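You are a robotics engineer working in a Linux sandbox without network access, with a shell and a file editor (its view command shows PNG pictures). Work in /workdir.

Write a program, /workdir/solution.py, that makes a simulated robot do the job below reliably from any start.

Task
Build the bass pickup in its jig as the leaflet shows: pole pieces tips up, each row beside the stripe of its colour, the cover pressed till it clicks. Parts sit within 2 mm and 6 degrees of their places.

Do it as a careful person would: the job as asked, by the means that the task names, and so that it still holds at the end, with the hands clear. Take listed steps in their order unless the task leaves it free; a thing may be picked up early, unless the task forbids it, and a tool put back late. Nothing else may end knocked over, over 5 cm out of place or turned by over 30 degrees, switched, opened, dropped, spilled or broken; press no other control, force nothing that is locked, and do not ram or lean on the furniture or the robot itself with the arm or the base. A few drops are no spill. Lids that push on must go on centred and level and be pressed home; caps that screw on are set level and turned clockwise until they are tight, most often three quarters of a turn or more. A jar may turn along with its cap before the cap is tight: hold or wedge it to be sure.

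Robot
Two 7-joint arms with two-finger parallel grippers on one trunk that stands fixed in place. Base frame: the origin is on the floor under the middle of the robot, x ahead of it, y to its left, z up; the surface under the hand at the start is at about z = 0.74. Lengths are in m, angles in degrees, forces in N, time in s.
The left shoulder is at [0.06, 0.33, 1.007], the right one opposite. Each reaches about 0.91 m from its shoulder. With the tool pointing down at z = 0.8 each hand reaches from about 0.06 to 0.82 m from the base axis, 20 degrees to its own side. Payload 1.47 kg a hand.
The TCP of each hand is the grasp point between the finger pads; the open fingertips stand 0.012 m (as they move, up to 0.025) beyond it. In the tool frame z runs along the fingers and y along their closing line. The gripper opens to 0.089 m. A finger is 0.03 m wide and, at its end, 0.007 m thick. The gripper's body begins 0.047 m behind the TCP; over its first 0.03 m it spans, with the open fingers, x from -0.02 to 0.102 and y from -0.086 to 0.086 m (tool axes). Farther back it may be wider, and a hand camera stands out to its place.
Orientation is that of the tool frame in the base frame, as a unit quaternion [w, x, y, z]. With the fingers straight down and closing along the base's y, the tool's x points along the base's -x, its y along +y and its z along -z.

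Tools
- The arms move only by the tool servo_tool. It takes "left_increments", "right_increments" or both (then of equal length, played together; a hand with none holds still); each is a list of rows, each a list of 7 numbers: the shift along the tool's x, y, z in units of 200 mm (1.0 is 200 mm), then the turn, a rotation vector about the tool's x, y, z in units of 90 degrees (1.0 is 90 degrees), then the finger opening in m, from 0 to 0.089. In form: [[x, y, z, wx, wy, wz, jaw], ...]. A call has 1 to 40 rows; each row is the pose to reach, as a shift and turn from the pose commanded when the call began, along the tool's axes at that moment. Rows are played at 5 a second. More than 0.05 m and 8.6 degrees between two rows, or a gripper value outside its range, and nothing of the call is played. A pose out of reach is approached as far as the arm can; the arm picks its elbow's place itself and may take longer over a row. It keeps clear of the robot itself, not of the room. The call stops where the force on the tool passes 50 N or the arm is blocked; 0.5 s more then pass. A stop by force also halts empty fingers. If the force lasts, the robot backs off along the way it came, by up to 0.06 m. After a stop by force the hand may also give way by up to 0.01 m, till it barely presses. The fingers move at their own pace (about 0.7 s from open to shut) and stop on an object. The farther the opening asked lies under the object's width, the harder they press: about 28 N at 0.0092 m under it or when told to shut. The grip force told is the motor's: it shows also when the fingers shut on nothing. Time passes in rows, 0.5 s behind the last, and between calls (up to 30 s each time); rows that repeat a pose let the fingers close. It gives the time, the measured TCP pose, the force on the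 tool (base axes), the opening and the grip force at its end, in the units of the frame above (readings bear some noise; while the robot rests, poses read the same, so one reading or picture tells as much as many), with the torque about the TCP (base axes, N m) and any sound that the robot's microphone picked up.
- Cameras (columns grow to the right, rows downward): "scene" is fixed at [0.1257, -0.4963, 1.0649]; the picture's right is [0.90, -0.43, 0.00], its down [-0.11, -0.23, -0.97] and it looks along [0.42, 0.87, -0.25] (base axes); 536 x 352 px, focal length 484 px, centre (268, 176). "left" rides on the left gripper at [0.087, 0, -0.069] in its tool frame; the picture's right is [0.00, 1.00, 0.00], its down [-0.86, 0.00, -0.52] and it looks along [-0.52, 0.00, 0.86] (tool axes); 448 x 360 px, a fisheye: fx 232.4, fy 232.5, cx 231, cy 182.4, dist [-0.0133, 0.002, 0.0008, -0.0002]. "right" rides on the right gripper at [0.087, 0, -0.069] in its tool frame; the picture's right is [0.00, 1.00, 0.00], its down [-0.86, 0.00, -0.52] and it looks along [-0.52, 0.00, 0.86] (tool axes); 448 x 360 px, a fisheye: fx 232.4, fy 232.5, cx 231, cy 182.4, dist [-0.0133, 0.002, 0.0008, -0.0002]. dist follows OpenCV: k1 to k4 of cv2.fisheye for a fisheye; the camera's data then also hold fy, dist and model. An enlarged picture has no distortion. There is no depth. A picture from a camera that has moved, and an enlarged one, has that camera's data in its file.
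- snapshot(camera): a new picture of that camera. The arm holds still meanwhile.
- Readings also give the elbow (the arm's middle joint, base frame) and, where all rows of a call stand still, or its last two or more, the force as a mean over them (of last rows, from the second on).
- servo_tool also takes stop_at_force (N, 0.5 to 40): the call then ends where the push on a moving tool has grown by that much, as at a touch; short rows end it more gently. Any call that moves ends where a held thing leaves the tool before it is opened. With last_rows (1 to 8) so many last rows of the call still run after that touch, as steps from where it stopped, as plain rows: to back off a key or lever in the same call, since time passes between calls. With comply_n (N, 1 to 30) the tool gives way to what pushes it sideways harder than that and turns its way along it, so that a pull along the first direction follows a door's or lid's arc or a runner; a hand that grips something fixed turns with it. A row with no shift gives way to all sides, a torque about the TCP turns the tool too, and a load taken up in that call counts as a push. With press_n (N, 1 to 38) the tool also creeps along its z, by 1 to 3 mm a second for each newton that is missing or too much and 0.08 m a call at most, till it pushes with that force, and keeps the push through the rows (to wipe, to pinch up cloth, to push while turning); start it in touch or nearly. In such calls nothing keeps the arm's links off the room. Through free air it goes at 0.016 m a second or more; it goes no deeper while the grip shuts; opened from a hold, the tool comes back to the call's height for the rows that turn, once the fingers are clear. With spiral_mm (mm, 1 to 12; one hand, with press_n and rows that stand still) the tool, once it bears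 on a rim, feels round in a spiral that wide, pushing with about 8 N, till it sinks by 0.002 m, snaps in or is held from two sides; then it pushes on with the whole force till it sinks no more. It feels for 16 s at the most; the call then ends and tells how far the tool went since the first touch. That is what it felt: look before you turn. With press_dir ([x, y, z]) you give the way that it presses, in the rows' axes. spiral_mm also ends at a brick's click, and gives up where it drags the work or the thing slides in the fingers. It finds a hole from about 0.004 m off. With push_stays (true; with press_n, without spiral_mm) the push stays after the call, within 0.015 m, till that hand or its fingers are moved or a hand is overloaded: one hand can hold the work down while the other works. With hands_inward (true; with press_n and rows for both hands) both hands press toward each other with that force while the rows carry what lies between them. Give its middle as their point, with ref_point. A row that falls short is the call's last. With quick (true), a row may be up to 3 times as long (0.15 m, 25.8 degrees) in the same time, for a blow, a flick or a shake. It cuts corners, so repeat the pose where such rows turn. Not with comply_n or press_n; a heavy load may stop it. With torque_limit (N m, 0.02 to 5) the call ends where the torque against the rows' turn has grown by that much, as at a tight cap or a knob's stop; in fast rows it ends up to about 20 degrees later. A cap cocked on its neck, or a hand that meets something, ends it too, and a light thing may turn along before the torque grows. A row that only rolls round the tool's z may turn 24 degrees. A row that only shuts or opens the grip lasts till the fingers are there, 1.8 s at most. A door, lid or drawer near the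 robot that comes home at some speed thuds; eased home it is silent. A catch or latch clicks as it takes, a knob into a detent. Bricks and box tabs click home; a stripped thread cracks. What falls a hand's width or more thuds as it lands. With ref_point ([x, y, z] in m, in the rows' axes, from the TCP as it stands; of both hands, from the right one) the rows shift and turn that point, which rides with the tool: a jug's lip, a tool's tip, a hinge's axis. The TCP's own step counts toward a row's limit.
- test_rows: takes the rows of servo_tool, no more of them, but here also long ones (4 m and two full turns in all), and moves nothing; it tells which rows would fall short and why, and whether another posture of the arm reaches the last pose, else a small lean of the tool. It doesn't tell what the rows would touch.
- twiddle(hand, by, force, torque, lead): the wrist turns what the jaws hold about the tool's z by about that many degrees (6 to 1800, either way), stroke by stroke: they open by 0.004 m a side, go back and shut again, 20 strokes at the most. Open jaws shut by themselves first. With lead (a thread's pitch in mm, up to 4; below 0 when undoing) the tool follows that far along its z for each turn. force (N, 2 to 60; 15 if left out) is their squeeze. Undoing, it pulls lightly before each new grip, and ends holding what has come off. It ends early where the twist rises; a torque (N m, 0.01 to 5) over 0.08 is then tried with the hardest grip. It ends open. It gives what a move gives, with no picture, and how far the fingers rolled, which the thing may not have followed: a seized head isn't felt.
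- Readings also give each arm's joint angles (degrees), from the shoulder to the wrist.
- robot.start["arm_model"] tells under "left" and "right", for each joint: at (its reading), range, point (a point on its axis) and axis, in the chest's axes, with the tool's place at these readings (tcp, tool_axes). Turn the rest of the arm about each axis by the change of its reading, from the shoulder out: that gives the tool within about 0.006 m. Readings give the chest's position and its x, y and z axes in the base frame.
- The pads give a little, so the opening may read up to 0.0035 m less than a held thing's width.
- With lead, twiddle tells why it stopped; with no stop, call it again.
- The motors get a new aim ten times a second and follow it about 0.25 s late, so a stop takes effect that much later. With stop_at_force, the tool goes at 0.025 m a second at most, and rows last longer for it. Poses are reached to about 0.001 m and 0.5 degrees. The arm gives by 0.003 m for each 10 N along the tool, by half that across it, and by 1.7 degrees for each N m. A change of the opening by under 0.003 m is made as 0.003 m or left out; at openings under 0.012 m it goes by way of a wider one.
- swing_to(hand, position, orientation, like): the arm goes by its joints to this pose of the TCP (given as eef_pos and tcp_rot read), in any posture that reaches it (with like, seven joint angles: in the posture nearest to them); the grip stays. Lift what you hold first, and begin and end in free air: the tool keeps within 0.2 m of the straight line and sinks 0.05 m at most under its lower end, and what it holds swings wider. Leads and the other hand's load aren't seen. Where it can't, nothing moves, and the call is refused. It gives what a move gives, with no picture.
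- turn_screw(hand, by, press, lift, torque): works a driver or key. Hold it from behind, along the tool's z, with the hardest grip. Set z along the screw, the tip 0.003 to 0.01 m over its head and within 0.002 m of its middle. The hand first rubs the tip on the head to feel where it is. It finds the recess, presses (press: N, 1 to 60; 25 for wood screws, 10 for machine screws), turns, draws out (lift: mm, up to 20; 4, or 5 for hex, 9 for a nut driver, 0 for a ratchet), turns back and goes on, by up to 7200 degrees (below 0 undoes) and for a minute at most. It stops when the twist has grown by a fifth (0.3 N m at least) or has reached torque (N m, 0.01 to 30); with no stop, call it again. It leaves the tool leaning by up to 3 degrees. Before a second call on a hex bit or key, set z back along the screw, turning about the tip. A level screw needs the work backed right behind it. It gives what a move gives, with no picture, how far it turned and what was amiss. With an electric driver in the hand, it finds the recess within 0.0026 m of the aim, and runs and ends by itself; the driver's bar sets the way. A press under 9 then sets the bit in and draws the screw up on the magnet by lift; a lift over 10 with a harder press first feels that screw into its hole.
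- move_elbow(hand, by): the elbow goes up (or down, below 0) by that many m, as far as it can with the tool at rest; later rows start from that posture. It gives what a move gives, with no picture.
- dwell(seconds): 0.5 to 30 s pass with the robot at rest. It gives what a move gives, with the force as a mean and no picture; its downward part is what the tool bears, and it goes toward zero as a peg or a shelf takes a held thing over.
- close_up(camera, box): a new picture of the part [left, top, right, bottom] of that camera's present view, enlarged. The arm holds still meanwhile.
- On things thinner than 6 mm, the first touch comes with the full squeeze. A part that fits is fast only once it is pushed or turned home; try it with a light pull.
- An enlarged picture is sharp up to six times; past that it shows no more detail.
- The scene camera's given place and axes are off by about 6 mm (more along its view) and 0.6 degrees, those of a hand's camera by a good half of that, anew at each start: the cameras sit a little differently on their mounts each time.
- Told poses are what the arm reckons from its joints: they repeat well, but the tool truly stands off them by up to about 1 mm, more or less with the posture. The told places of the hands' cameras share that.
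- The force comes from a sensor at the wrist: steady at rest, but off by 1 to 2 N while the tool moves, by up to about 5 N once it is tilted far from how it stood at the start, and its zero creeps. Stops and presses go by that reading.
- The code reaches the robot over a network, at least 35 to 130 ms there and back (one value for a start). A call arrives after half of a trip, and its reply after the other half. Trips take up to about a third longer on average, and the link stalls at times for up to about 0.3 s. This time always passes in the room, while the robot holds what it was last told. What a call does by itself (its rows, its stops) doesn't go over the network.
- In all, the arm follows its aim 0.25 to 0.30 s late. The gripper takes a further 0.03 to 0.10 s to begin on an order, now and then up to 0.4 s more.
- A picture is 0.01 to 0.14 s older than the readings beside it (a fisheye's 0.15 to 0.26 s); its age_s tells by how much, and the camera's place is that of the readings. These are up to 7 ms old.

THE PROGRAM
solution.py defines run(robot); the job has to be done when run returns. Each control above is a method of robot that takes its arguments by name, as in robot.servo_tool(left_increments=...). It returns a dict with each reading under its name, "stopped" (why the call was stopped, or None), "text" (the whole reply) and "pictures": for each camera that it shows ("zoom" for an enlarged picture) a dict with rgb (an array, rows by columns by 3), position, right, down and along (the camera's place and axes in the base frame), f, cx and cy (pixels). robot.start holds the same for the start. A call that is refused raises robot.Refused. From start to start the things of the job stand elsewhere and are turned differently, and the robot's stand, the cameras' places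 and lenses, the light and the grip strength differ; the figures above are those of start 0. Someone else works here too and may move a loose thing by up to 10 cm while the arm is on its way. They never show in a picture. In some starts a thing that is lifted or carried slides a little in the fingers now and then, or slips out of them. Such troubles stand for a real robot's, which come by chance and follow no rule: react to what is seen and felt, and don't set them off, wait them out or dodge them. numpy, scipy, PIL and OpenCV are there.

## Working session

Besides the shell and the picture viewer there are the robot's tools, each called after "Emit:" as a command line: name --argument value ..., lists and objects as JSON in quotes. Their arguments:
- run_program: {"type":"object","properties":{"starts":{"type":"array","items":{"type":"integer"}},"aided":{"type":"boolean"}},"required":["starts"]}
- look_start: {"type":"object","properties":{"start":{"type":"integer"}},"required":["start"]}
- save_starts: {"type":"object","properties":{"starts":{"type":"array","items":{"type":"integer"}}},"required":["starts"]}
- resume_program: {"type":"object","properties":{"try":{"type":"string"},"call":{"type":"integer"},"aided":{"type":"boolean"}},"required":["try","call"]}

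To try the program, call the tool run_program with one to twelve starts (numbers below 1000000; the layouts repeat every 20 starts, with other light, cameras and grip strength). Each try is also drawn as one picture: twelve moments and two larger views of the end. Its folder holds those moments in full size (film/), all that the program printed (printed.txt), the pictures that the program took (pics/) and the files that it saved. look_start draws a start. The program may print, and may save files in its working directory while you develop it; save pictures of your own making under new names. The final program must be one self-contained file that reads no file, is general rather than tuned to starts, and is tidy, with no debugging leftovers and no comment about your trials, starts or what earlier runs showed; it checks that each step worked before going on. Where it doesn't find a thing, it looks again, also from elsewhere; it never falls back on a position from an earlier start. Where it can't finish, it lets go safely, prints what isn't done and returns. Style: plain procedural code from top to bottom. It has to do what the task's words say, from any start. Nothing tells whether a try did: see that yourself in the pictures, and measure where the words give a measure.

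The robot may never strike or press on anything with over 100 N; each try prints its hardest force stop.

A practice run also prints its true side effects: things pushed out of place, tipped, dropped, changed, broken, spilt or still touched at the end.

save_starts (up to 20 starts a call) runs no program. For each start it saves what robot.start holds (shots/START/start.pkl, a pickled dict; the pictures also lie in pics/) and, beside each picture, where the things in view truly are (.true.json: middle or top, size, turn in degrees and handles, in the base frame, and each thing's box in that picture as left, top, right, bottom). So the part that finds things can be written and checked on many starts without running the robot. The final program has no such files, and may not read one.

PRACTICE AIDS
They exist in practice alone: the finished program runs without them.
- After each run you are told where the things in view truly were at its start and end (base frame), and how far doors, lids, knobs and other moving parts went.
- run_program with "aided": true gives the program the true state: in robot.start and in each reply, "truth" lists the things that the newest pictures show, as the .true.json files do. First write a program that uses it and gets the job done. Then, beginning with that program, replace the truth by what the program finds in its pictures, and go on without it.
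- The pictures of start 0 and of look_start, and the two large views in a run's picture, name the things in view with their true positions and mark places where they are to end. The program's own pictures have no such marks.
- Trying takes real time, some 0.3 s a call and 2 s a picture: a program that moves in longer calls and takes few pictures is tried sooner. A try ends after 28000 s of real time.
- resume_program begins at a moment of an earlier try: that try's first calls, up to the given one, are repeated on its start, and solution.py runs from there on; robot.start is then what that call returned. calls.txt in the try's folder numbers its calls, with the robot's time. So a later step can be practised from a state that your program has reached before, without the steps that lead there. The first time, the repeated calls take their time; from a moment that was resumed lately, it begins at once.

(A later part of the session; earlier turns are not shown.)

```bash
cd /workdir && cat src/p2.py
```

```text
# ------------------------------------------------------ what is on the table

def map_points(mask, z, stride=1):
    cells = np.argwhere(mask[::stride, ::stride]) * stride
    return np.column_stack([MAP_LOW + CELL * cells, np.full(len(cells), z)])


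def map_cells(points):
    cells = np.clip(np.rint((np.asarray(points)[..., :2] - MAP_LOW) / CELL), 0, np.array(MAP_SHAPE) - 1).astype(int)
    return cells[..., 0], cells[..., 1]


def chart(view, middle, half):
    """Enter in the map where the view shows wood and white paper, and where bare table has ever been seen."""
    first, last = (np.clip(((middle[:2] + h - MAP_LOW) / CELL).astype(int), 0, MAP_SHAPE) for h in (-half, half))
    for name, height in (("table", 0), ("white", 0), ("wood", BOARD)):
        _, rgb, seen = plan_view(view, MAP_LOW + first * CELL, MAP_LOW + (last - 0.5) * CELL,
                                 state["table"] + height, CELL)
        patch = state["map"][name][first[0]:last[0], first[1]:last[1]]
        patch[seen] = colours(rgb)[name][seen] | (patch[seen] & (name == "table"))


def tidied(mask, operation, size):
    return cv2.morphologyEx(mask.astype(np.uint8), operation, np.ones((size, size))) > 0


def chart_room():
    """The tall things, from the map: the wall at the table's left edge, the pedals on the right, the leaflet."""
    large = map_points(state["map"]["beyond"], 0, 6)
    x, y = (large - state["jig"][:3, 3])[:, :2].T
    state["tall"] = np.vstack([large[(abs(x - 0.1) < 0.15) & (abs(y + 0.42) < 0.12)] + (0, 0, state["table"] + z)
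                               for z in (PEDALS / 2, PEDALS)])
    bare = tidied(state["map"]["table"], cv2.MORPH_OPEN, 5)
    edge = int(np.percentile([np.flatnonzero(row)[-1] for row in bare if row.any()], 75))
    state["wall"] = MAP_LOW[1] + CELL * (edge + 2)
    white = tidied(state["map"]["white"][:, :edge - 5], cv2.MORPH_CLOSE, 5)
    _, labels, stats, _ = cv2.connectedComponentsWithStats(white.astype(np.uint8))
    areas = stats[1:, cv2.CC_STAT_AREA] * CELL ** 2
    if len(areas) == 0 or areas.max() < 0.015:
        return
    paper = labels == areas.argmax() + 1
    front = map_points(paper & (paper.cumsum(axis=0) == 1), state["table"])
    on_line, base = np.zeros(len(front), bool), None
    for yaw in range(-35, 36):
        depth = front @ frame(yaw=yaw)[:3, 0]
        votes = abs(depth[:, None] - depth) < 0.003
        if votes.sum(1).max() > on_line.sum():
            on_line = votes[votes.sum(1).argmax()]
            base = frame(front[on_line].mean(0), yaw)
    ends = np.sort(apply(np.linalg.inv(base), front[on_line])[:, 1])[[0, -1]]
    half = np.array([LEAFLET[0] / 2, (ends[1] - ends[0]) / 2 + 0.012, 0.004])
    face = base @ frame([-0.004, ends.mean(), 0], pitch=LEAFLET[1] - 90) @ frame([half[0], 0, 0])
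    state["leaflet"] = face, half
    state["tall"] = np.vstack([state["tall"], apply(face, grid(half[0], half[1], 0.007))])


def on_jig(points, margin=0.0):
    return (abs(apply(np.linalg.inv(state["jig"]), points)[..., :2]) < np.add((0.06, 0.05), margin)).all(-1)


def in_bounds(points):
    """Which points are over the working area: not behind the leaflet, nor over a large thing or off the table."""
    before = apply(np.linalg.inv(state["leaflet"][0]), points)[..., 2] > 0 if state["leaflet"] else True
    return before & (~state["map"]["beyond"][map_cells(points)] | on_jig(points, 0.04))


def on_level(view, points, z):
    """Where the sight lines through the points meet the level z."""
    eye = view["camera"][:3, 3]
    return eye + (points - eye) * (eye[2] - z) / (eye[2] - np.asarray(points)[..., 2:])


def spot_poles(view, middle, half):
    found, cell = [], 0.0007
    points, rgb, seen = plan_view(view, middle[:2] - half, middle[:2] + half, state["table"] + 0.016, cell)
    masks = colours(rgb)
    for kind in POLES:
        for patch, centre, length, width, _ in blobs(masks[kind] & seen & in_bounds(points), points, cell):
            cap = np.array([*centre, state["table"] + 0.016])
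            if length > 0.018 or width < 0.004 or on_jig(cap) or not seen[tidied(patch, cv2.MORPH_DILATE, 5)].all():
                continue
            distance = np.linalg.norm(points[..., :2] - centre, axis=-1)
            if (masks["table"] | masks["wood"])[(distance > 0.009) & (distance < 0.02)].mean() < 0.4:
                continue
            in_block = masks["wood"][(distance > 0.009) & (distance < 0.013)].mean() > 0.6
            f = frame(on_level(view, cap, state["table"] + SIZE[kind][2] + SOCKET * in_block))
            f, share = fit([view], kind, coarse_fit(view, kind, f, 0.004, 0), spans=(0.001, 0.0006))
            found.append(dict(kind=kind, frame=f, share=share))
    return found


def spot_slabs(view, middle, half):
    found, cell = [], 0.0012
    for kind, stand in (("plate", CORK[2]), ("coil", 0), ("cover", 0)):
        z = state["table"] + stand + SIZE[kind][2]
        points, rgb, seen = plan_view(view, middle[:2] - half, middle[:2] + half, z, cell)
        seen &= in_bounds(on_level(view, points, state["table"]))
        mask = tidied(colours(rgb)[kind] & seen, cv2.MORPH_OPEN, 3)
        for _, centre, length, width, angle in blobs(mask, points, cell):
            if not (-0.02 < length - SIZE[kind][0] < 0.02 and -0.008 < width - SIZE[kind][1] < 0.018) \
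                    or on_jig([*centre, z]):
                continue
            results = []
            for top in {z, z - stand}:
                f = frame(on_level(view, (*centre, z), top), angle)
                results.append(fit([view], kind, coarse_fit(view, kind, f, 0.008, 6), rise=0.001,
                                   spans=(0.0015, 0.001, 0.0006)))
            f, share = max(results, key=lambda result: result[1])
            if share > 0.55:
                found.append(dict(kind=kind, frame=f, share=share))
    return found


def wholly_seen(view, thing, middle, half):
    points = apply(thing["frame"], corners(thing["kind"]))
    return bool((abs(points - middle)[:, :2] < half - 0.004).all() and in_sight(view, points, 0.006).all())


def take_stock(view, middle, half):
    """Bring the list of loose parts up to date with what the view shows around the middle."""
    def same(a, b):
        gap = np.linalg.norm(a["frame"][:2, 3] - b["frame"][:2, 3])
        return a["kind"] == b["kind"] and gap < (0.012 if a["kind"] in POLES else 0.022)

    found = spot_slabs(view, middle, half) + spot_poles(view, middle, half)
    for thing in state["things"]:
        if (abs(thing["frame"][:2, 3] - middle[:2]) < half).all() and not any(same(thing, new) for new in found):
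            f, share = fit([view], thing["kind"], coarse_fit(view, thing["kind"], thing["frame"], 0.004, 0))
            found += [dict(thing, frame=f, share=share)] * (share > 0.7)
    state["things"] = found + [thing for thing in state["things"] if not any(same(thing, new) for new in found)
                               and not wholly_seen(view, thing, middle, half)]
    return found


def survey(yaw=90):
    """Look over the whole table around the jig and list the loose parts."""
    x, y = state["jig"][:2, 3]
    tiles = []
    for aside in (0.27, 0.08, -0.11, -0.3):
        middle = np.array([x - 0.02, y + aside, state["table"]])
        if travel(viewpoint(middle - (0.02, max(aside - 0.17, 0), 0), yaw, 0.24, 0.01)):
            tiles += [(look(frame(middle + (dx, 0, 0)), 0.17, 0.17), middle + (dx, 0, 0)) for dx in (-0.11, 0.11)]
    for view, middle in tiles:
        chart(view, middle, 0.2)
    state["map"]["beyond"] = tidied(~tidied(state["map"]["table"], cv2.MORPH_OPEN, 3), cv2.MORPH_OPEN, 45)
    if state["leaflet"] is None and tiles:
        chart_room()
    state["things"] = []
    for view, middle in tiles:
        state["things"] += [thing for thing in spot_slabs(view, middle, 0.19) + spot_poles(view, middle, 0.19)]
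    things, state["things"] = sorted(state["things"], key=lambda thing: -thing["share"]), []
    for thing in things:
        if not any(np.linalg.norm(thing["frame"][:2, 3] - other["frame"][:2, 3]) < 0.014 for other in state["things"]):
            state["things"].append(thing)
        if thing["kind"] == "plate" and thing["frame"][2, 3] > state["table"] + CORK[2] and not state["cork"]:
            state["cork"] = [(thing["frame"] @ frame([0, 0, -SIZE["plate"][2]]), CORK, "wood")]


# --------------------------------------------------------- keeping clear

def solids(but=None):
    """All that is known to stand about, as boxes: the frame of the top, the size and the material."""
    boxes = [(state["jig"] @ frame(top), size, material) for top, size, material in JIG] + state["cork"]
    for thing in state["things"] + state["built"]:
        kind, f = thing["kind"], thing["frame"]
        if thing is not but and kind in POLES:
            boxes += [(f, (*SIZE[kind][:2], CAP), kind),
                      (f @ frame([0, 0, -CAP]), np.array(SIZE[kind]) - (0, 0, CAP), "steel")]
        elif thing is not but:
            boxes.append((f, SIZE[kind], kind))
        if thing is not but and kind == "plate":
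            boxes += [(f @ frame([u, v, PIN]), (0.004, 0.004, PIN), kind) for u in (-0.019, 0.019) for v in ROW.values()]
    return boxes


def obstacles(point, but=None, radius=0.17):
    """Points on what stands near the point, and on the leaflet."""
    low = [map_points(tidied(state["map"]["wood"], cv2.MORPH_OPEN, 3), state["table"] + BOARD - 0.0004)]
    for f, (length, width, height), _ in solids(but):
        for depth in (0,) if is_level(f) else (0, height / 2, height):
            low.append(apply(f, grid(length / 2, width / 2, 0.004) - (0, 0, depth)))
    low = np.vstack(low)
    return np.vstack([points[np.linalg.norm(points[:, :2] - point[:2], axis=1) < reach]
                      for points, reach in ((low, radius - 0.08), (state["tall"], radius))])


def handy_place():
    """Where the hand in use works best, within the left one's reach."""
    return state["jig"][:2, 3] - (0.04, 0 if state["hand"] == "left" else 0.17)


def free_stance(stance, gap=0.015):
    """The stance, drawn toward the middle of the work till it is in reach and clear of the tall things."""
    stance, middle = np.array(stance, float), handy_place() - (0.06, 0.02)
    for _ in range(40):
        stance[3] = yaw_of_roll(stance, np.clip(wrist_roll(stance), 40, 350))
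        if in_reach(stance) and clearance(tool_frame(stance), state["jaw"], state["tall"]) > gap \
                and posture(stance) is not None:
            break
        stance[:2] += 0.006 * (middle - stance[:2]) / max(np.linalg.norm(middle - stance[:2]), 0.006)
    return stance


def viewpoint(point, yaw, height=0.085, back=0.035):
    """A free stance to look at the point from; where it has to stand back, it is higher, to see past the fingers."""
    stance = free_stance(stance_facing(point, yaw, height, back))
    beyond = (point - stance[:3]) @ frame(yaw=stance[3])[:3, 0]
    return free_stance(raised(stance, max(beyond + 0.01, 0)))


# ------------------------------------------------- a part that lies anyhow

def evidence(view, kind):
    """For each pixel: how much it speaks for the part's two materials, and how far off known things are."""
    rows, columns = np.indices(view["rgb"].shape[:2])[:, 1::2, 1::2].reshape(2, -1)
    rays = np.column_stack([columns - view["cx"], rows - view["cy"], np.full(len(rows), view["f"])]) / view["f"]
    eye, ends = view["camera"][:3, 3], apply(view["camera"], rays)
    depth = (eye[2] - state["table"]) / np.maximum(eye[2] - ends[:, 2], 0.1)
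    known = np.full(len(rays), "table")
    for f, size, material in solids():
        to_box, half = np.linalg.inv(f), np.array(size) * (0.5, 0.5, 1)
        hit = entry(apply(to_box, eye), apply(to_box, ends), -half, half * (1, 1, 0))
        known[hit < depth], depth = ALIKE.get(material, material), np.minimum(hit, depth)

    def image(values):
        small = values.reshape(len(view["rgb"]) // 2, -1).astype(np.float32)
        return cv2.resize(small, view["rgb"].shape[1::-1], interpolation=cv2.INTER_NEAREST)

    ground = apply(view["camera"], rays * depth[:, None])
    seen = image(in_sight(view, ground) & in_bounds(ground))
    masks, spread = colours(cv2.GaussianBlur(view["rgb"], (0, 0), 0.8)), 0.001 * view["f"] / np.median(depth)
    layers = []
    for material, weight in zip((kind, FLANK[kind]), (2, 0.8) if kind in POLES else (1, 1)):
        expected = cv2.GaussianBlur(image(known == ALIKE.get(material, material)), (0, 0), spread) > 0.1
        layer = seen * weight * np.where(masks[material], np.where(expected, 0.2, 1), -0.6)
        layers.append(cv2.GaussianBlur(layer.astype(np.float32), (0, 0), spread / 2))
    return np.array(layers + [image(depth)])


def skin(kind):
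    """Points all over a part, from its middle, with their normals and areas."""
    a, b, c = np.array(SIZE[kind]) / 2
    spacing, radius = 0.0017 if kind in POLES else 0.006, b if kind == "coil" else 0.00475
    levels = np.linspace(-c + 0.0005, c - 0.0005, int(2 * c / spacing) + 1)
    rows = [[u, v, z, du, dv, 0, spacing * 2 * c / len(levels)]
            for u, v, _, du, dv, _, _ in ring(a, b, radius, spacing) for z in levels]
    for inset in np.arange(0.0005, b, spacing):
        rows += [[u, v, side * c, 0, 0, side, spacing * min(spacing, inset + spacing / 2)] for side in (-1, 1)
                 for u, v in ring(a - inset, b - inset, max(radius - inset, 0), spacing)[:, :2]]
    return np.split(np.array(rows), [3, 6], axis=1)


def search(views, kind, place, half):
    """The frame in which the part best covers what the views show of its colours, and how well it does."""
    layers, (points, normals, areas) = [evidence(view, kind) for view in views], skin(kind)
    flank = points[:, 2] < SIZE[kind][2] / 2 - CAP if kind in POLES else normals[:, 2] == 0
    weights = areas.ravel() / (np.prod(sorted(SIZE[kind])[1:]) * len(views))
    chance = np.random.default_rng(0)

    def sample(view, layer, spots):
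        u, v = np.rint(project(view, spots.reshape(-1, 3))).astype(int).T
        values = layer[:, v.clip(0, layer.shape[1] - 1), u.clip(0, layer.shape[2] - 1)].reshape(3, *spots.shape[:-1])
        return values[:2] * ((spots - view["camera"][:3, 3]) @ view["camera"][:3, 2] < values[2] + 0.002)

    def merits(middles, turns):
        spots, outward = (v @ turns.as_matrix().transpose(0, 2, 1) for v in (points, normals))
        spots += middles[:, None]
        foot = spots[..., 2].min(1) - state["table"]
        merit = -100 * abs(foot - foot.clip(0, 0.04)) - ~in_bounds(middles)
        for view, layer in zip(views, layers):
            to_eye = view["camera"][:3, 3] - middles
            distance = np.linalg.norm(to_eye, axis=1)
            to_eye /= distance[:, None]
            facing = np.maximum(np.einsum("npk,nk->np", outward, to_eye), 0)
            bright = 2 * facing * outward[..., 2] - to_eye[:, 2:] > 0.2  # steel shows where it mirrors the ceiling
            values = sample(view, layer, spots)
            scale = (np.linalg.norm(view["camera"][:3, 3] - place) / distance) ** 2
            merit += (np.where(flank, values[1] * (bright | (kind not in POLES)), values[0]) * facing) @ weights * scale
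        return merit

    cells = np.vstack([grid(half, half, half / 50) + (*place[:2], state["table"] + z)
                       for z in np.arange(0.004, 0.05, 0.003)])
    votes = in_bounds(cells) * sum(sample(view, layer, cells)[0].clip(0) ** 2 for view, layer in zip(views, layers))
    seeds = cells[chance.choice(np.argsort(-votes)[:30 if kind in POLES else 1000], 2000)]
    lean = chance.normal(0, 2 if kind in POLES else (1, 0.4, 0.4), (2000, 3))
    turns = Rotation.from_euler("z", chance.uniform(0, 2 * np.pi, (2000, 1))) * Rotation.from_rotvec(lean)
    middles = seeds - turns.apply(points[~flank].mean(0))
    for step in 0.75 ** np.arange(13):
        merit = merits(middles, turns)
        parents = np.repeat(np.argsort(-merit)[:60], 10)
        scatter = step * (np.arange(600) % 10 > 0)[:, None] * chance.normal(size=(2, 600, 3))
        middles = middles[parents] + scatter[0] * SIZE[kind][0] ** 0.5 * 0.02
        turns = Rotation.from_rotvec(scatter[1] * 0.35) * turns[parents]
    f = frame(middles[0])
    f[:3, :3] = turns[0].as_matrix()
    return f @ frame([0, 0, SIZE[kind][2] / 2]), float(merit.max())


def refined(views, kind, f):
    """The searched frame, right side up, and fitted to the part's edges if they can be made out."""
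    if kind in POLES:
        f = frame(f[:3, 3], np.degrees(np.arctan2(f[1, 2], f[0, 2])), np.degrees(np.arccos(f[2, 2])))
        starts, lean, best = [frame(apply(f, [0, 0, -CAP / 2]) + (0, 0, CAP / 2))], 0.01, 0.85
    else:
        f = f @ frame([0, 0, -SIZE[kind][2]], pitch=180) if f[2, 2] < 0 else f
        starts, lean, best = [f, frame([*middle_of(kind, f)[:2], state["table"] + SIZE[kind][2]], heading(f))], 5, 0.5
    for start in starts if f[2, 2] > 0.55 else ():
        fitted = fit(views, kind, start, rise=0.004, lean=lean, spans=(0.004, 0.002, 0.001))[0]
        share = np.median([fit([view], kind, fitted, spans=(0.001, 0.0006))[1] for view in views])
        dbg('hunt share', round(share, 2))
        f, best = (fitted, share) if share > best else (f, best)
    return frame(f[:3, 3], heading(f)) if is_level(f) else f


def hunt(kind, place):
    """Look for a part near the place from all round, first widely, then closely. Returns it, or None."""
    place, sides = np.array([*place[:2], state["table"] + 0.01]), [(90, -1), (90, 1), (270, 1), (270, -1)]
    set_jaw(0.035)
    for half, height in ((0.12, 0.14), (SIZE[kind][0] / 2 + 0.02, 0.085)):
        views = [look(frame(place), half, half) for yaw, side in sides
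                 if travel(viewpoint(place + (0.45 * side * height, 0, 0), yaw, height, 0.03))]
        for view in views:
            chart(view, place, half)
        f, merit = search(views, kind, place, half) if len(views) > 1 else (None, 0)
        dbg('hunt', kind, len(views), f is not None and described(kind, f), 'merit', round(merit, 2))
        if merit < 0.3:
            return None
        place, sides = middle_of(kind, f), sides[::-1]
    f = refined(views, kind, f)
    dbg('hunt fit', described(kind, f))
    state["things"].append(dict(kind=kind, frame=f))
    return state["things"][-1]
```

```bash
cd /workdir && cat src/p3.py
```

```text
# ------------------------------------------------------------- taking a part

def landing(kind, grip, width):
    """How to set a part down: the hand's stance over the origin, and whether the part then stands upright.

    A flat part that is held on its edge is leaned past its balance, so that it settles with its top up.
    """
    x, _, z = (tool_frame(stance_at()) @ grip)[:3, 2 if kind in POLES else 0]
    upright = np.degrees(np.arctan2(-x, z) if kind in POLES else np.arctan(z / x))
    lean = 45 * np.sign(grip[1, 2]) if width < SIZE[kind][1] - 0.005 and kind not in POLES else 0
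    for pitch in (np.clip(upright, -30, 70), 45 * (z < -0.8)):
        hand = tool_frame(stance_at(pitch=pitch, lean=lean))
        body, tips = apply(hand @ grip, corners(kind)), apply(hand, grid(0.016, 0, 0.02) + (0, 0, fingertip(width)))
        stands = kind not in POLES or (hand @ grip)[2, 2] > 0.88 and body[:, 2].min() < tips[:, 2].min() + 0.002
        if stands:
            break
    return stance_at([*-body[:, :2].mean(0), -min(body[:, 2].min(), tips[:, 2].min())], 0, pitch, lean), stands


def grasps(kind, f):
    """The ways to take a part at the frame. From a grip that is not square it has to be set down again."""
    size, axes, level, pole = np.array(SIZE[kind]), f[:3, :3].T, is_level(f), kind in POLES
    slopes = abs(axes[:, 2])
    depths = GRIP[kind] if level or kind == "plate" else (0.0085, 0.006)
    for across in np.flatnonzero(slopes[1:] < (0.3 if pole else 0.72)) + 1:
        along, up = sorted({0, 1, 2} - {across}, key=lambda k: slopes[k])
        ahead = np.cross(axes[across], UP)
        width = size @ abs(axes @ np.cross(UP, ahead)) / np.linalg.norm(ahead)
        offsets = (0.008, size[along] / 2 + 0.008) if pole else (0.01, 0.022, 0.032)
        for turn, offset, pitch, depth, gap in product(
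                range(0, 360, 15 if pole and level else 180), (0, *offsets, *np.negative(offsets)),
                (0, 12, -12, 24, -24), depths, (0.004, 0.002)):
            yaw = np.degrees(np.arctan2(ahead[1], ahead[0])) + turn
            tip = middle_of(kind, f) + offset * apply(frame(yaw=turn % 180), axes[along])
            top = (middle_of(kind, f)[2] + np.clip(offset, -size[along] / 4, size[along] / 4) * axes[along, 2]
                   if pole else tip[2]) + (size[up] * slopes[up] - size[across] * slopes[across]) / 2
            tip[2] = max(top - depth, state["table"] + 0.001 + 0.016 * abs(np.sin(np.radians(pitch))))
            if (pole and offset and pitch) or tip[2] > top - 0.6 * depths[-1]:
                continue
            stance = stance_at(tip, wrist_yaw(tip, yaw), pitch)
            stance[:3] -= tool_frame(stance)[:3, 2] * fingertip(width)
            square = level and pitch == 0 and abs(offset) < 0.011
            handy = square or pole and not level and landing(kind, between(tool_frame(stance), f), width)[1]
            cost = (0.003 * (not handy) + 0.00004 * abs(pitch) + (0.06 if pole else 0.02) * abs(offset)
                    + 0.3 * (0.004 - gap) + (2 if pole and level else 0.4) * (depths[0] - depth)
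                    + 0.005 * slopes[across] + 0.000002 * abs(wrist_roll(stance) - 100)
                    + sum(0.004 for other in state["tried"] if np.linalg.norm(other[:2] - stance[:2]) < 0.006
                          and abs(wrap(other[3] - yaw, 180)) < 20))
            yield dict(stance=stance, least=size[across], width=width, opening=width + 2 * gap, square=square, cost=cost,
                       sink=0.003 * (not level or top - tip[2] < 0.003))


def best_grasp(thing):
    """The way to take a part that leaves the most room for the least trouble, or None."""
    points, best = obstacles(thing["frame"][:3, 3], thing), None
    for way in sorted(grasps(thing["kind"], thing["frame"]), key=lambda way: way["cost"]):
        if best and best["merit"] > 0.005 - way["cost"]:
            break
        if not in_reach(raised(way["stance"], 0.04)):
            continue
        hand = tool_frame(way["stance"])
        near = points[points[:, 2] > -extent(hand, way["width"], -UP) - 0.0003]
        gap = min(clearance(hand, way["opening"], near), clearance(hand, way["width"], near) + 0.002)
        way.update(gap=gap, merit=min(gap, 0.005) - way["cost"])
        if gap > -0.001 and not (best and best["merit"] > way["merit"]) and posture(way["stance"]) is not None:
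            best = way
    return best


def forget(thing):
    state["things"] = [other for other in state["things"] if other is not thing]


def let_go(rise=0.025):
    stance, state["held"] = state["stance"], None
    set_jaw(max(reading("opening") + 0.007, 0.0155))
    move(stance + stance_at(rise * frame(yaw=stance[3], lean=stance[5])[:3, 2]), settle=0)


def lose_track(thing):
    forget(thing)
    state["leads"].append(thing["frame"][:3, 3])


def sight(thing, yaw):
    """Look at a part from above. Returns it as it stands now, or None if it doesn't, and the view."""
    kind, place = thing["kind"], thing["frame"][:3, 3]
    view, half = None, 0.06 if kind in POLES else 0.085
    if travel(viewpoint(place, yaw)):
        view = look(frame(place), half, half)
        chart(view, place, half)
        near = [other for other in take_stock(view, place, half)
                if other["kind"] == kind and np.linalg.norm(other["frame"][:2, 3] - place[:2]) < 0.03]
        forget(thing)
        if near:
            thing = min(near, key=lambda other: np.linalg.norm(other["frame"][:2, 3] - place[:2]))
            dbg('first look', kind, place, 'moved', round(np.linalg.norm(thing['frame'][:2, 3] - place[:2]), 4), thing['frame'][:3, 3], 'share', round(thing['share'], 2))
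            if thing["share"] > 0.55:
                return thing, view
    dbg('not sighted', kind, place)
    lose_track(thing)
    return None, view


def look_closely(thing, first):
    """The part's frame from a second view just over it; None if it doesn't stand there as thought."""
    kind, f = thing["kind"], thing["frame"]
    second = look(f, *(np.array(SIZE[kind][:2]) / 2 + 0.014))
    f = fit([first, second], kind, f, rise=0.004, spans=(0.003, 0.0015, 0.0008))[0]
    stand = f[2, 3] - state["table"] - SIZE[kind][2]
    usual = min((0, SOCKET if kind in POLES else CORK[2]), key=lambda level: abs(level - stand))
    line = f[:3, 3] - second["camera"][:3, 3]
    f[:3, 3] += 0.7 * (usual - stand) * line / line[2]
    f, share = fit([second], kind, f, spans=(0.001, 0.0005))
    dbg('second look', (f[:3, 3] - thing['frame'][:3, 3]) * 1000, 'height', round((stand - usual) * 1000, 1), 'share', round(share, 2))
    return f if share > 0.5 and abs(usual - stand) < 0.0025 else None


def take(thing, way, view=None):
    """Grip the part and lift it; after a first view, look again on the way down. Returns whether it is held."""
    kind, f, stance, over = thing["kind"], thing["frame"], way["stance"], state["stance"]
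    dbg('way', ' '.join(f'{k} {np.round(v * 1.0, 4)}' for k, v in way.items()))
    set_jaw(way["opening"])
    if view is None or abs(stance[3] - over[3]) > 45:
        over = viewpoint(middle_of(kind, f), stance[3])
        if not travel(over):
            return False
    hover = max(apply(f, corners(kind))[:, 2].max() + 0.012, state["table"] + 0.03,
                *(top[2, 3] + 0.008 for top, _, _ in solids() if np.linalg.norm(top[:2, 3] - stance[:2]) < 0.09))
    rise = hover + fingertip(way["opening"]) - stance[2]
    if not shift(raised(stance, rise)):
        return False
    if view is not None:
        f = look_closely(thing, view)
    if f is not None:
        stance = stance_of(f @ between(thing["frame"], tool_frame(stance)), stance[3])
        state["tried"].append(stance)
        move(raised(stance, rise - 0.006), settle=0)
        feel_down(stance[2] - way["sink"], 3)
        if tool()[2, 3] < stance[2] + 0.0012 + way["sink"] / 2:
            grip = between(tool_frame(state["stance"]), frame(f[:3, 3], stance[3]) if is_level(f) else f)
            grip[1, 3] += state["pad_middle"] - middle_of(kind, grip)[1]
            state["held"] = kind, grip
            forget(thing)
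            set_jaw(way["least"] - 0.01)
            dbg('gripped', reading('opening'), reading('finger_force'), 'dz', (tool()[2, 3] - stance[2]) * 1000)
            if reading("opening") > way["width"] + 0.003:
                let_go(0)
        dbg('BUMP', (tool()[2, 3] - stance[2]) * 1000) if not state['held'] else None
        move(raised(stance, rise + 0.003), settle=0)
    shift(over)
    if state["held"]:
        state["tried"].pop()
    return state["held"] is not None


def free_spots(kind, rolls):
    """Places and yaws on the bare table with room for the part, the handiest first."""
    bare = tidied(state["map"]["table"], cv2.MORPH_CLOSE, 3) & ~tidied(state["map"]["wood"], cv2.MORPH_OPEN, 3)
    for f, (length, width, _), _ in solids():
        bare[map_cells(apply(f, grid(length / 2, width / 2, CELL)))] = False
    room = cv2.distanceTransform(bare.astype(np.uint8), cv2.DIST_L2, 5) * CELL
    spots = map_points(room > 0.02, state["table"], 8)
    outline = grid(*np.array(SIZE[kind][:2]) / 2, 0.01)
    for least, spot, roll in product((0.028, 0.012), sorted(spots, key=lambda p: np.hypot(*p[:2] - handy_place())), rolls):
        yaw = yaw_of_roll(spot, roll)
        if room[map_cells(apply(frame(spot, yaw), outline))].min() > least:
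            yield spot, yaw


def set_aside():
    """Set the held part down on a free spot, upright if it can be."""
    (kind, grip), width = state["held"], reading("opening")
    down, stands = landing(kind, grip, width)
    high = state["table"] + 0.06 + extent(tool_frame(stance_at()), width, -UP)
    for spot, yaw in free_spots(kind, (270, 300, 245, 95) if down[4] > 30 else (110, 240, 60, 150)):
        stance = stance_at(apply(frame(spot, yaw), down[:3]), yaw, *down[4:])
        upright = stance_at([*stance[:2], high], yaw)
        if not (in_reach(stance) and in_reach(upright)) or clearance(tool_frame(upright), 0.06, state["tall"]) < 0.03 \
                or clearance(tool_frame(stance), width + 0.008, obstacles(spot, radius=0.25)) < 0.006 \
                or posture(stance) is None or not travel(upright):
            continue
        if move(at_height(stance, high)) and shift(raised(stance, 0.015)):
            feel_down(stance[2] - 0.006, 3)
        dbg('set aside', kind, spot, stance[3:].round(), stands, 'dz', (tool()[2, 3] - stance[2]) * 1000, reading('joint angles'))
        if tool()[2, 3] < stance[2] + 0.005:
            let_go()
            if stands:
                state["things"].append(dict(kind=kind, frame=frame(spot + (0, 0, SIZE[kind][2]), yaw)))
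            else:
                state["leads"].append(spot)
        move(at_height(state["stance"], high), upright)
        if not state["held"]:
            return
    raise Failed(f"no free spot was found for the {kind} part")


def drag(thing):
    """Slide a part that can't be gripped where it is toward more room, with the fingertips pressed on it."""
    kind, f = thing["kind"], thing["frame"]
    middle, body = middle_of(kind, f), apply(f, skin(kind)[0] - (0, 0, SIZE[kind][2] / 2))
    points = obstacles(middle, thing, 0.25)
    plan_of_points = KDTree(points[:, :2])

    def room(step):
        gaps = [plan_of_points.query((body + share * step)[:, :2])[0].min() for share in np.linspace(0.2, 1, 5)]
        return (min(gaps[-1], 0.025) + 4 * min(*gaps, 0.004) + in_bounds(body + step).mean()
                - 0.05 * np.linalg.norm((middle + step)[:2] - handy_place()))

    step = max((length * frame(yaw=yaw)[:3, 0] for length in (0.03, 0.08) for yaw in range(0, 360, 10)), key=room)
    tip = np.array([*middle[:2], body[np.linalg.norm((body - middle)[:, :2], axis=1) < 0.016, 2].max()])
    for pitch, turn in product((0, 24, -24), (0, 180, 90, 270)):
        stance = stance_at(tip, wrist_yaw(tip, heading(f) + turn), pitch)
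        stance[:3] -= tool_frame(stance)[:3, 2] * fingertip(0)
        if all(in_reach(end) and clearance(tool_frame(raised(end, 0.002)), 0, points) > 0 and posture(end) is not None
               for end in (stance, stance + stance_at(step))):
            set_jaw(0)
            if travel(raised(stance, 0.07)) and shift(raised(stance, 0.02)) and feel_down(stance[2] - 0.012, 3):
                dbg('drag', kind, stance, step, tool()[:3, 3], reading('wrist_force'))
                move(state["stance"] + stance_at(step), pace=0.005, press_n=4)
                dbg('dragged', tool()[:3, 3], reading('wrist_force'))
            move(raised(state["stance"], 0.03))
            return lose_track(thing)
    forget(thing)


def hand_over(thing):
    """The right hand brings a part to where the left one can take it. Returns whether there was a way to try."""
    use("right")
    way = best_grasp(thing)
    use("left")
    if way is None:
        return False
    rest()
    use("right")
    try:
        if take(thing, way):
            set_aside()
        else:
            lose_track(thing)
    finally:
        if not state["held"]:
            rest()
            use("left")
    return True


def fetch(kind):
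    """End with a part of that kind held squarely in the left hand."""
    surveys = [90, 130, 50]
    for _ in range(30):
        choices = [thing for thing in state["things"] if thing["kind"] == kind]
        if state["leads"]:
            thing, view = hunt(kind, state["leads"].pop()), None
        elif choices:
            way, thing = max(((best_grasp(thing), thing) for thing in choices),
                             key=lambda choice: choice[0]["merit"] if choice[0] else -1)
            set_jaw(way["opening"] if way else 0.03)
            thing, view = sight(thing, way["stance"][3] if way else 90)
        elif surveys:
            survey(surveys.pop(0))
            if not any(thing["kind"] == kind for thing in state["things"]) and len(surveys) == 2:
                state["leads"] = [state["jig"][:3, 3] + (x, y, 0) for y in (-0.38, 0.22, -0.18, 0.02) for x in (-0.16, 0.04)]
            continue
        else:
            break
        if thing is None:
            continue
        state["leads"].clear()
        way = best_grasp(thing)
        if way is None:
            dbg('NO GRASP', kind, thing['frame'][:3, 3])
            if not hand_over(thing):
                drag(thing)
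        elif not take(thing, way, view):
            lose_track(thing)
        elif way["square"]:
            return
        else:
            set_aside()
    raise Failed(f"no {kind} part could be found and taken")


# ------------------------------------------------------------ putting it in

def measure_held(felt):
    """See how the part sits between the fingers. Returns the view, or None if the part can't be made out."""
    kind, grip = state["held"]
    guess, height, pole = tool() @ grip, SIZE[kind][2], kind in POLES
    view = look(guess @ frame([0, 0, -height]), *(np.array(SIZE[kind][:2]) / 2 + 0.014))
    spans = (0.0008, 0.0005, 0.0003) if pole else (0.002, 0.0012, 0.0006, 0.0004)
    f, share = guess, 0.0
    for reach, turn in ((0, 0), (0.002, 0), (0.003, 4), (0.008, 16)):
        start = coarse_fit(view, kind, guess, reach, turn, (0, 2 if turn else 1, 4), True) if reach else guess
        result = fit([view], kind, start, rise=0.003 if turn else 0.0001 if felt else 0.0004,
                     lean=3 if turn or pole else 0.01, is_held=True, spans=spans)
        if result[1] > share + 0.05:
            f, share = result
        if share > 0.8:
            state["pad_middle"] = (state["pad_middle"] + between(tool(), f)[1, 3]) / 2
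            break
    change = between(tool() @ grip, f)
    dbg('held', kind, reach, 'change', change[:3, 3] * 1000, Rotation.from_matrix(change[:3, :3]).as_rotvec(degrees=True), 'share', round(share, 2))
    if share < 0.5:
        return None
    pitch = -np.degrees(np.arcsin(f[2, 0]))
    foot = frame(apply(f, [0, 0, -height]), heading(f), pitch * (abs(pitch) > 2))
    state["held"] = kind, between(tool(), foot @ frame([0, 0, height]))
    return view


def put_in(kind, seat):
    """Lower the held part into its seat and let go. Returns the seat as it was last seen, or None."""
    lip, seat = LIP[kind], seat @ frame(yaw=180 * (abs(wrap(heading(seat) - 90)) > 90))

    def aim(height):
        return raised(stance_of(seat @ np.linalg.inv(state["held"][1]), 90), height)

    if not travel(aim(lip + 0.04)):
        return None
    for attempt, aside in enumerate(((0, 0), (0, 0), (0, 6), (0, -6), (6, 0), (-6, 0), (0, 12), (0, -12))):
        shift(aim(lip + 0.012))
        view = measure_held(attempt > 0)
        if view is None:
            return None
        if kind in POLES:
            to_mouth = frame([0, 0, lip - SIZE[kind][2]])
            mouth, share = fit([view], "hole", seat @ to_mouth, spans=(0.002, 0.001, 0.0005))
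            dbg('hole', between(seat @ to_mouth, mouth)[:2, 3] * 1000, round(share, 2))
            seat = mouth @ np.linalg.inv(to_mouth) if share > 0.6 else seat
        move(aim(lip + 0.002) + stance_at([*aside, 0]) * 0.0001, settle=1)
        touched = feel_down(aim(-0.002)[2])
        left = tool()[2, 3] - aim(0)[2]
        dbg('down', kind, attempt, 'touched', touched, 'left', round(left * 1000, 2), 'xy', (tool()[:2, 3] - aim(0)[:2]) * 1000, 'F', reading('wrist_force'))
        if left < ENGAGED[kind]:
            let_go()
            return seat
        if abs(left - lip) < 0.003 and kind in POLES:
            state["held"] = kind, state["held"][1] @ frame([0, 0, lip - left])
    return None


def inspect(kind, seat):
    """Look at the jig from above. Returns the frame of the part if it is seen at its seat, else None."""
    above = stance_facing(state["jig"][:3, 3], 90 + wrap(heading(seat) - 90, 180), 0.085, 0.04)
    shift(above)
    view = look(state["jig"] @ frame([0, 0, 0.02]), 0.06, 0.05)
    f, share = fit([view], kind, seat, spans=(0.002, 0.0012, 0.0006, 0.0004))
    off = between(seat, f)
    u, v = project(view, apply(f, grid(0.35 * SIZE[kind][0], 0.35 * SIZE[kind][1], 0.001))).astype(int).T
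    coloured = colours(view["rgb"][v.clip(0, len(view["rgb"]) - 1), u.clip(0, view["rgb"].shape[1] - 1)])[kind].mean()
    dbg('inspect', kind, off[:3, 3] * 1000, round(heading(off), 2), 'coloured', round(coloured, 2), 'share', round(share, 2))
    there = coloured > 0.4 and (share > 0.4 or kind in POLES) and np.hypot(*off[:2, 3]) < 0.003
    return frame(f[:3, 3], heading(f)) if there else None


def press_home(kind, seat):
    """Press the part down, the cover till it clicks. Returns its frame if it is felt and seen to sit, else None."""
    state["clicked"] = False
    opening = 0.037 if kind == "cover" else 0
    proud = press(seat, 8 if kind == "coil" else 3, opening)
    if kind == "cover":
        for force in (22, 36, 40) if proud < 0.003 else ():
            if not state["clicked"]:
                press(seat, force, opening)
        proud = press(seat, 3, opening) if state["clicked"] else 1
    dbg(kind, 'felt', round(proud * 1000, 2))
    return inspect(kind, seat @ frame([0, 0, proud])) if -0.0015 < proud < SEATED[kind] else None


def after_drop(kind, seat):
    """Lift the empty hand and look whether the part fell into its seat. Returns the seat if so, else None."""
    for _ in range(3):
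        if move(raised(state["stance"], 0.012), settle=0):
            break
    set_jaw(0.03)
    return seat if on_jig(state["leads"][-1]) and inspect(kind, seat) is not None else None


def install(kind, seat):
    """Fetch a part, put it in, and feel and see that it sits. Returns its frame."""
    for _ in range(8):
        try:
            fetch(kind)
            place = put_in(kind, seat)
            if place is None:
                set_aside()
        except Dropped:
            place = after_drop(kind, seat)
        if place is not None:
            place = press_home(kind, place)
            if place is not None:
                state["built"].append(dict(kind=kind, frame=place))
                state["leads"].clear()
                return place
            state["leads"] = [seat[:3, 3]]
    raise Failed(f"the {kind} part would not go in")


def build():
    plate = install("plate", state["jig"] @ frame([0, 0, BED + SIZE["plate"][2]]))
    plate = plate @ frame(yaw=180 * (abs(heading(between(state["jig"], plate))) > 90))
    coils = {colour: install("coil", plate @ frame([0, ROW[colour], SIZE["coil"][2]])) for colour in POLES}
    for colour, u in product(POLES, HOLES):
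        install(colour, coils[colour] @ frame([-u, 0, SIZE[colour][2] - SIZE["coil"][2]]))
    install("cover", plate @ frame([0, 0, SIZE["cover"][2]]))
    dbg('DONE')


def run(robot):
    set_up(robot)
    try:
        use("right")
        rest()
        use("left")
        calibrate(find_jig())
        survey()
        dbg('things', '; '.join(f"{t['kind']} {t['frame'][:3, 3]} {t['share']:.2f}" for t in state['things']))
        build()
    except (Failed, robot.Refused) as reason:
        print(f"Not done: {', '.join(STEPS[len(state['built']):])}; {reason}.")
    for step in (set_aside, rest) if state["held"] else (rest,):
        try:
            step()
        except (Failed, Dropped, robot.Refused) as reason:
            print(f"Not done: clearing up; {reason}.")
```

```bash
cd /workdir && for s in 5 18 12; do python dg.py 041_start$s 200 | tail -22; done; cat dg.py
```

```text
== 041_start5
  [81s v19 c65] down plate 1 touched True left 0.34 xy [ 0.468 -0.384] F [0.5, 0.2, 0.0]
  [145s v27 c117] held coil 0.003 change [ 1.769 0.280 -2.287] [-1.113 -0.480 0.088 ] share 0.99
  [173s v30 c142] DROP red put_in 0.88 [-28.118 -11.5 74.9]
  [205s v34 c167] DROP red travel 0.76 [26.8 -5.2 97.2]
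  [230s v38 c183] hunt red 4 [586.5 204.8 749.4] tilt 53 yaw -85 TRUE err [-31.5 6.8 -22.6] tilt 0 yaw 102.0 merit 0.17
  [288s v44 c226] set aside red [0.532 0.172 0.740] [91. 12. 0.] True dz 0.370 [47.3, 25.3, -33.0, 123.8, 42.7, 38.2, -106.1]
  [322s v48 c256] DROP into the wrong hole
  [356s v56 c281] hunt fit [641.4 159.5 772.7] tilt 0 yaw 0 TRUE err [ 0.4 -0.5 0.7] tilt 0 yaw 55.0
  [420s v70 c333] hunt red 4 [591.6 202. 750.1] tilt 43 yaw -178 TRUE err [-25.4 3. -21.9] tilt 0 yaw 102.0 merit 0.17
  [442s v74 c345] hunt red 4 [590.1 210.4 749.6] tilt 50 yaw -137 TRUE err [-26.9 11.4 -22.4] tilt 0 yaw 102.0 merit 0.13
  [461s v78 c357] hunt red 4 [595.9 114.9 766.2] tilt 125 yaw 149 TRUE err [-27.1 31.9 17.2] tilt 180 yaw -25.0 merit 0.03
  [481s v82 c369] hunt red 4 [584.4 110.9 788.4] tilt 64 yaw -164 TRUE err [-38.6 27.9 39.4] tilt 180 yaw -25.0 merit 0.03
  [506s v86 c382] hunt red 4 [539. 265.2 752.3] tilt 114 yaw -142 TRUE err [-78. 85.2 -19.7] tilt 0 yaw -168.0 merit -0.02
  [533s v90 c397] hunt red 4 [407.6 266.8 751.3] tilt 125 yaw -138 TRUE err [-209.4 86.8 -20.7] tilt 0 yaw -168.0 merit 0.01
  [551s v94 c409] hunt red 4 [ 555.4 -332. 753. ] tilt 118 yaw -114 TRUE err [ -61.6 -493. -19. ] tilt 0 yaw 27.0 merit -0.0
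  [570s v98 c421] hunt red 4 [ 407.2 -332.5 756.9] tilt 113 yaw -176 TRUE err [-209.8 -493.5 -15.1] tilt 0 yaw 27.0 merit -1.0
  [606s v114 c453] Not done: red pole 4, blue pole 1, blue pole 2, blue pole 3, blue pole 4, cover; no red part could be found and taken.
  [611s v114 c454] real 784 views 114
  [279s v44 c210] hunt red 4 [492.7 11.3 777.7] tilt 148 yaw -29 TRUE err [-1.3 12.3 32.7] tilt 90 yaw 76.0 merit -0.01
  [330s v50 c248] LOST red 0.0 [ 0.378 -0.034 0.798]
  [368s v58 c276] hunt fit [379.5 -36. 749.3] tilt 0 yaw -0 TRUE err [-0.5 -1. 0.3] tilt 0 yaw -76.0
  [386s v59 c289] DROP red put_in 0.52 [ -9.1 -11.0 66.4]
  [434s v65 c329] DROP into the wrong hole
  [470s v73 c354] hunt fit [540.7 159.5 772.6] tilt 0 yaw 0 TRUE err [-0.3 -0.5 0.6] tilt 0 yaw -146.0
  [521s v84 c397] not sighted red [ 0.488 -0.000 0.757]
  [554s v92 c422] hunt fit [494.8 -1.3 746.2] tilt 98 yaw 168 TRUE err [ 0.8 -0.3 1.2] tilt 90 yaw 76.0
  [554s v92 c422] NO GRASP red [0.486 0.000 0.745 ]
  [564s v92 c426] drag red [ 0.494 -0.001 0.776 168.366 0. 0. ] [0.061 0.051 0. ] [ 0.495 -0.001 0.775 ] [-0.4, 0.3, 0.6]
  [568s v92 c427] dragged [0.556 0.050 0.763] [-3.8, -0.5, 5.1]
  [605s v100 c454] hunt fit [498. 3. 746.2] tilt 98 yaw 168 TRUE err [ 1. -1. 1.2] tilt 90 yaw 77.0
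  [626s v100 c466] set aside red [0.436 0.172 0.740] [87. 0. 0.] False dz -0.064 [78.9, 20.5, -51.0, 139.5, 31.5, 30.9, -90.6]
  [666s v108 c494] hunt fit [436.2 172. 746.4] tilt 99 yaw 86 TRUE err [-0.8 -2. 1.4] tilt 90 yaw -3.0
  [686s v108 c506] set aside red [0.436 0.172 0.740] [87. 0. 0.] False dz -0.264 [76.5, 19.0, -50.7, 140.8, 30.4, 30.2, -92.3]
  [726s v116 c534] hunt fit [435.5 172. 746.2] tilt 98 yaw 86 TRUE err [-1.5 -2. 1.2] tilt 90 yaw -3.0
  [746s v116 c546] set aside red [0.436 0.172 0.740] [87. 0. 0.] False dz -0.464 [76.3, 19.2, -50.6, 140.5, 30.1, 30.7, -92.3]
  [787s v124 c574] hunt fit [435. 172.5 746.4] tilt 99 yaw 85 TRUE err [-1. -1.5 1.4] tilt 90 yaw -3.0
  [806s v124 c586] set aside red [0.436 0.172 0.740] [87. 0. 0.] False dz 0.023 [76.7, 19.2, -51.0, 140.6, 30.0, 30.5, -91.8]
  [847s v132 c614] hunt fit [438.5 173.1 746.3] tilt 98 yaw 86 TRUE err [-0.5 -1.9 1.3] tilt 90 yaw -2.0
  [872s v132 c626] set aside red [0.436 0.172 0.740] [222. 70. 0.] True dz -1.101 [130.3, 77.7, -61.8, 141.6, 7.5, 28.6, 109.8]
  [892s v134 c639] real 1047 views 134
  [468s v69 c342] set aside red [0.34 0.22 0.741] [224. 70. 0.] True dz -1.180 [138.0, 53.9, -58.8, 155.3, -22.2, 36.3, 141.3]
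  [536s v77 c399] DROP into the wrong hole
  [571s v85 c424] hunt fit [441.4 209.9 773.1] tilt 0 yaw 0 TRUE err [ 0.4 -0.1 1.1] tilt 0 yaw -79.0
  [582s v85 c431] LOST red 0.0 [0.441 0.208 0.821]
  [621s v94 c461] hunt fit [440.7 209.9 773.4] tilt 0 yaw -0 TRUE err [-0.3 -0.1 1.4] tilt 0 yaw -76.0
  [663s v98 c497] DROP red travel 0.67 [ 54.7 -46.9 98.1]
  [707s v107 c528] hunt fit [411.7 128.3 747.1] tilt 100 yaw 143 TRUE err [ 0.7 -1.7 2.1] tilt 90 yaw -128.0
  [728s v107 c540] set aside red [0.34 0.22 0.741] [89. 0. 0.] False dz -0.416 [133.2, 12.2, -102.1, 160.9, 29.5, 24.6, -87.8]
  [764s v115 c568] hunt fit [339.9 220. 747. ] tilt 98 yaw 90 TRUE err [-0.1 -1. 2. ] tilt 90 yaw 178.0
  [783s v115 c580] set aside red [0.34 0.22 0.741] [89. 0. 0.] False dz -0.560 [134.3, 12.5, -106.0, 162.1, 30.2, 24.4, -91.2]
  [819s v123 c608] hunt fit [340.3 220.6 746.9] tilt 98 yaw 88 TRUE err [ 0.3 -1.4 1.9] tilt 90 yaw 179.0
  [846s v123 c620] set aside red [0.34 0.22 0.741] [224. 70. 0.] True dz -1.655 [137.9, 53.7, -58.8, 155.3, -22.2, 36.3, 141.0]
  [930s v133 c688] DROP blue take 0.77 [ 198.3 -126.0 45.5]
  [953s v137 c704] hunt blue 4 [298.5 20.2 755.6] tilt 37 yaw 28 TRUE err [-3.5 -1.8 1.6] tilt 0 yaw -78.0 merit 0.21
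  [1005s v143 c745] DROP blue put_in 0.26 [ 9.6 12.8 91.5]
  [1014s v144 c751] inspect blue [0. 0. 0.] 0.0 coloured 0.0 share 0.0
  [1048s v152 c776] hunt fit [428.7 218.2 782.7] tilt 91 yaw 158 TRUE err [ 0.7 -0.8 0.7] tilt 90 yaw -113.0
  [1074s v152 c788] set aside blue [0.34 0.22 0.741] [224. 70. 0.] True dz -1.756 [138.9, 53.6, -58.9, 155.2, -21.4, 37.2, 140.9]
  [1176s v170 c875] DROP cover put_in 0.3 [-0.4 -0.0 85.0]
  [1196s v171 c891] cover felt 0.4
  [1199s v172 c894] DONE
  [1201s v172 c895] real 1485 views 172
import sys,glob,re
for d in sorted(glob.glob(f'runs/{sys.argv[1]}*'),key=lambda d:int(d.split('start')[1])):
    print('==',d[5:]); last=''
    for l in open(d+'/log.txt'):
        l=re.sub(r'\s+',' ',l.replace('np.','').replace('array','').replace('float64','')).strip(); keep=False
        num=lambda p:float(re.search(p+r' (-?[\d.]+)',l).group(1))
        if re.search('DROP |NOT ARR|drag|hunt|BUMP|NO GRASP|not sighted|LOST|set aside|NO ROUTE|after drop|Not done|DONE|REFUSED|blocked|rescue|stir|real |cover felt',l): keep=True
        elif ' down ' in l: keep=int(l.split(' down ')[1].split()[1])>0 or 'False' in l
        elif 'first look' in l: keep=num('moved')>0.005
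        elif 'second look' in l: keep=num('share')<0.6 or abs(num('height'))>1.5
        elif ' held ' in l and 'change' in l: keep=float(l.split(' held ')[1].split()[1])>0.002 or num('share')<0.75
        elif ' inspect ' in l: keep=num('share')<0.5 or max(abs(float(x)) for x in re.search(r'\[([^\]s]*)\]',l[l.index('inspect'):]).group(1).split())>1.5
        elif ' felt ' in l and 'calib' not in l: keep=abs(num('felt'))>0.7
        elif 'stopped: ' in l: keep=not re.search('stopped: None|changed by as much|left the tool|on purpose',l) or ("['heard" in l and 'snap' not in l)
        if ' hunt ' in l and ' fit ' not in l and ' share ' not in l and num('merit')>0.4: keep=False
        if 'LOST' in l and last and 'DROP' in last or 'hunt share' in l: keep=False
        l=re.sub(r'(\.\d)\d{3,}',r'\1',l) if 'DROP' in l else re.sub(r'(\.\d\d\d)\d+',r'\1',l); l=re.sub(r"\['[^]]*, '(\w+)'\]",r'\1',l); last=l if keep else last
        if keep: print(' ',l[:int(sys.argv[2]) if len(sys.argv)>2 else 150])
```

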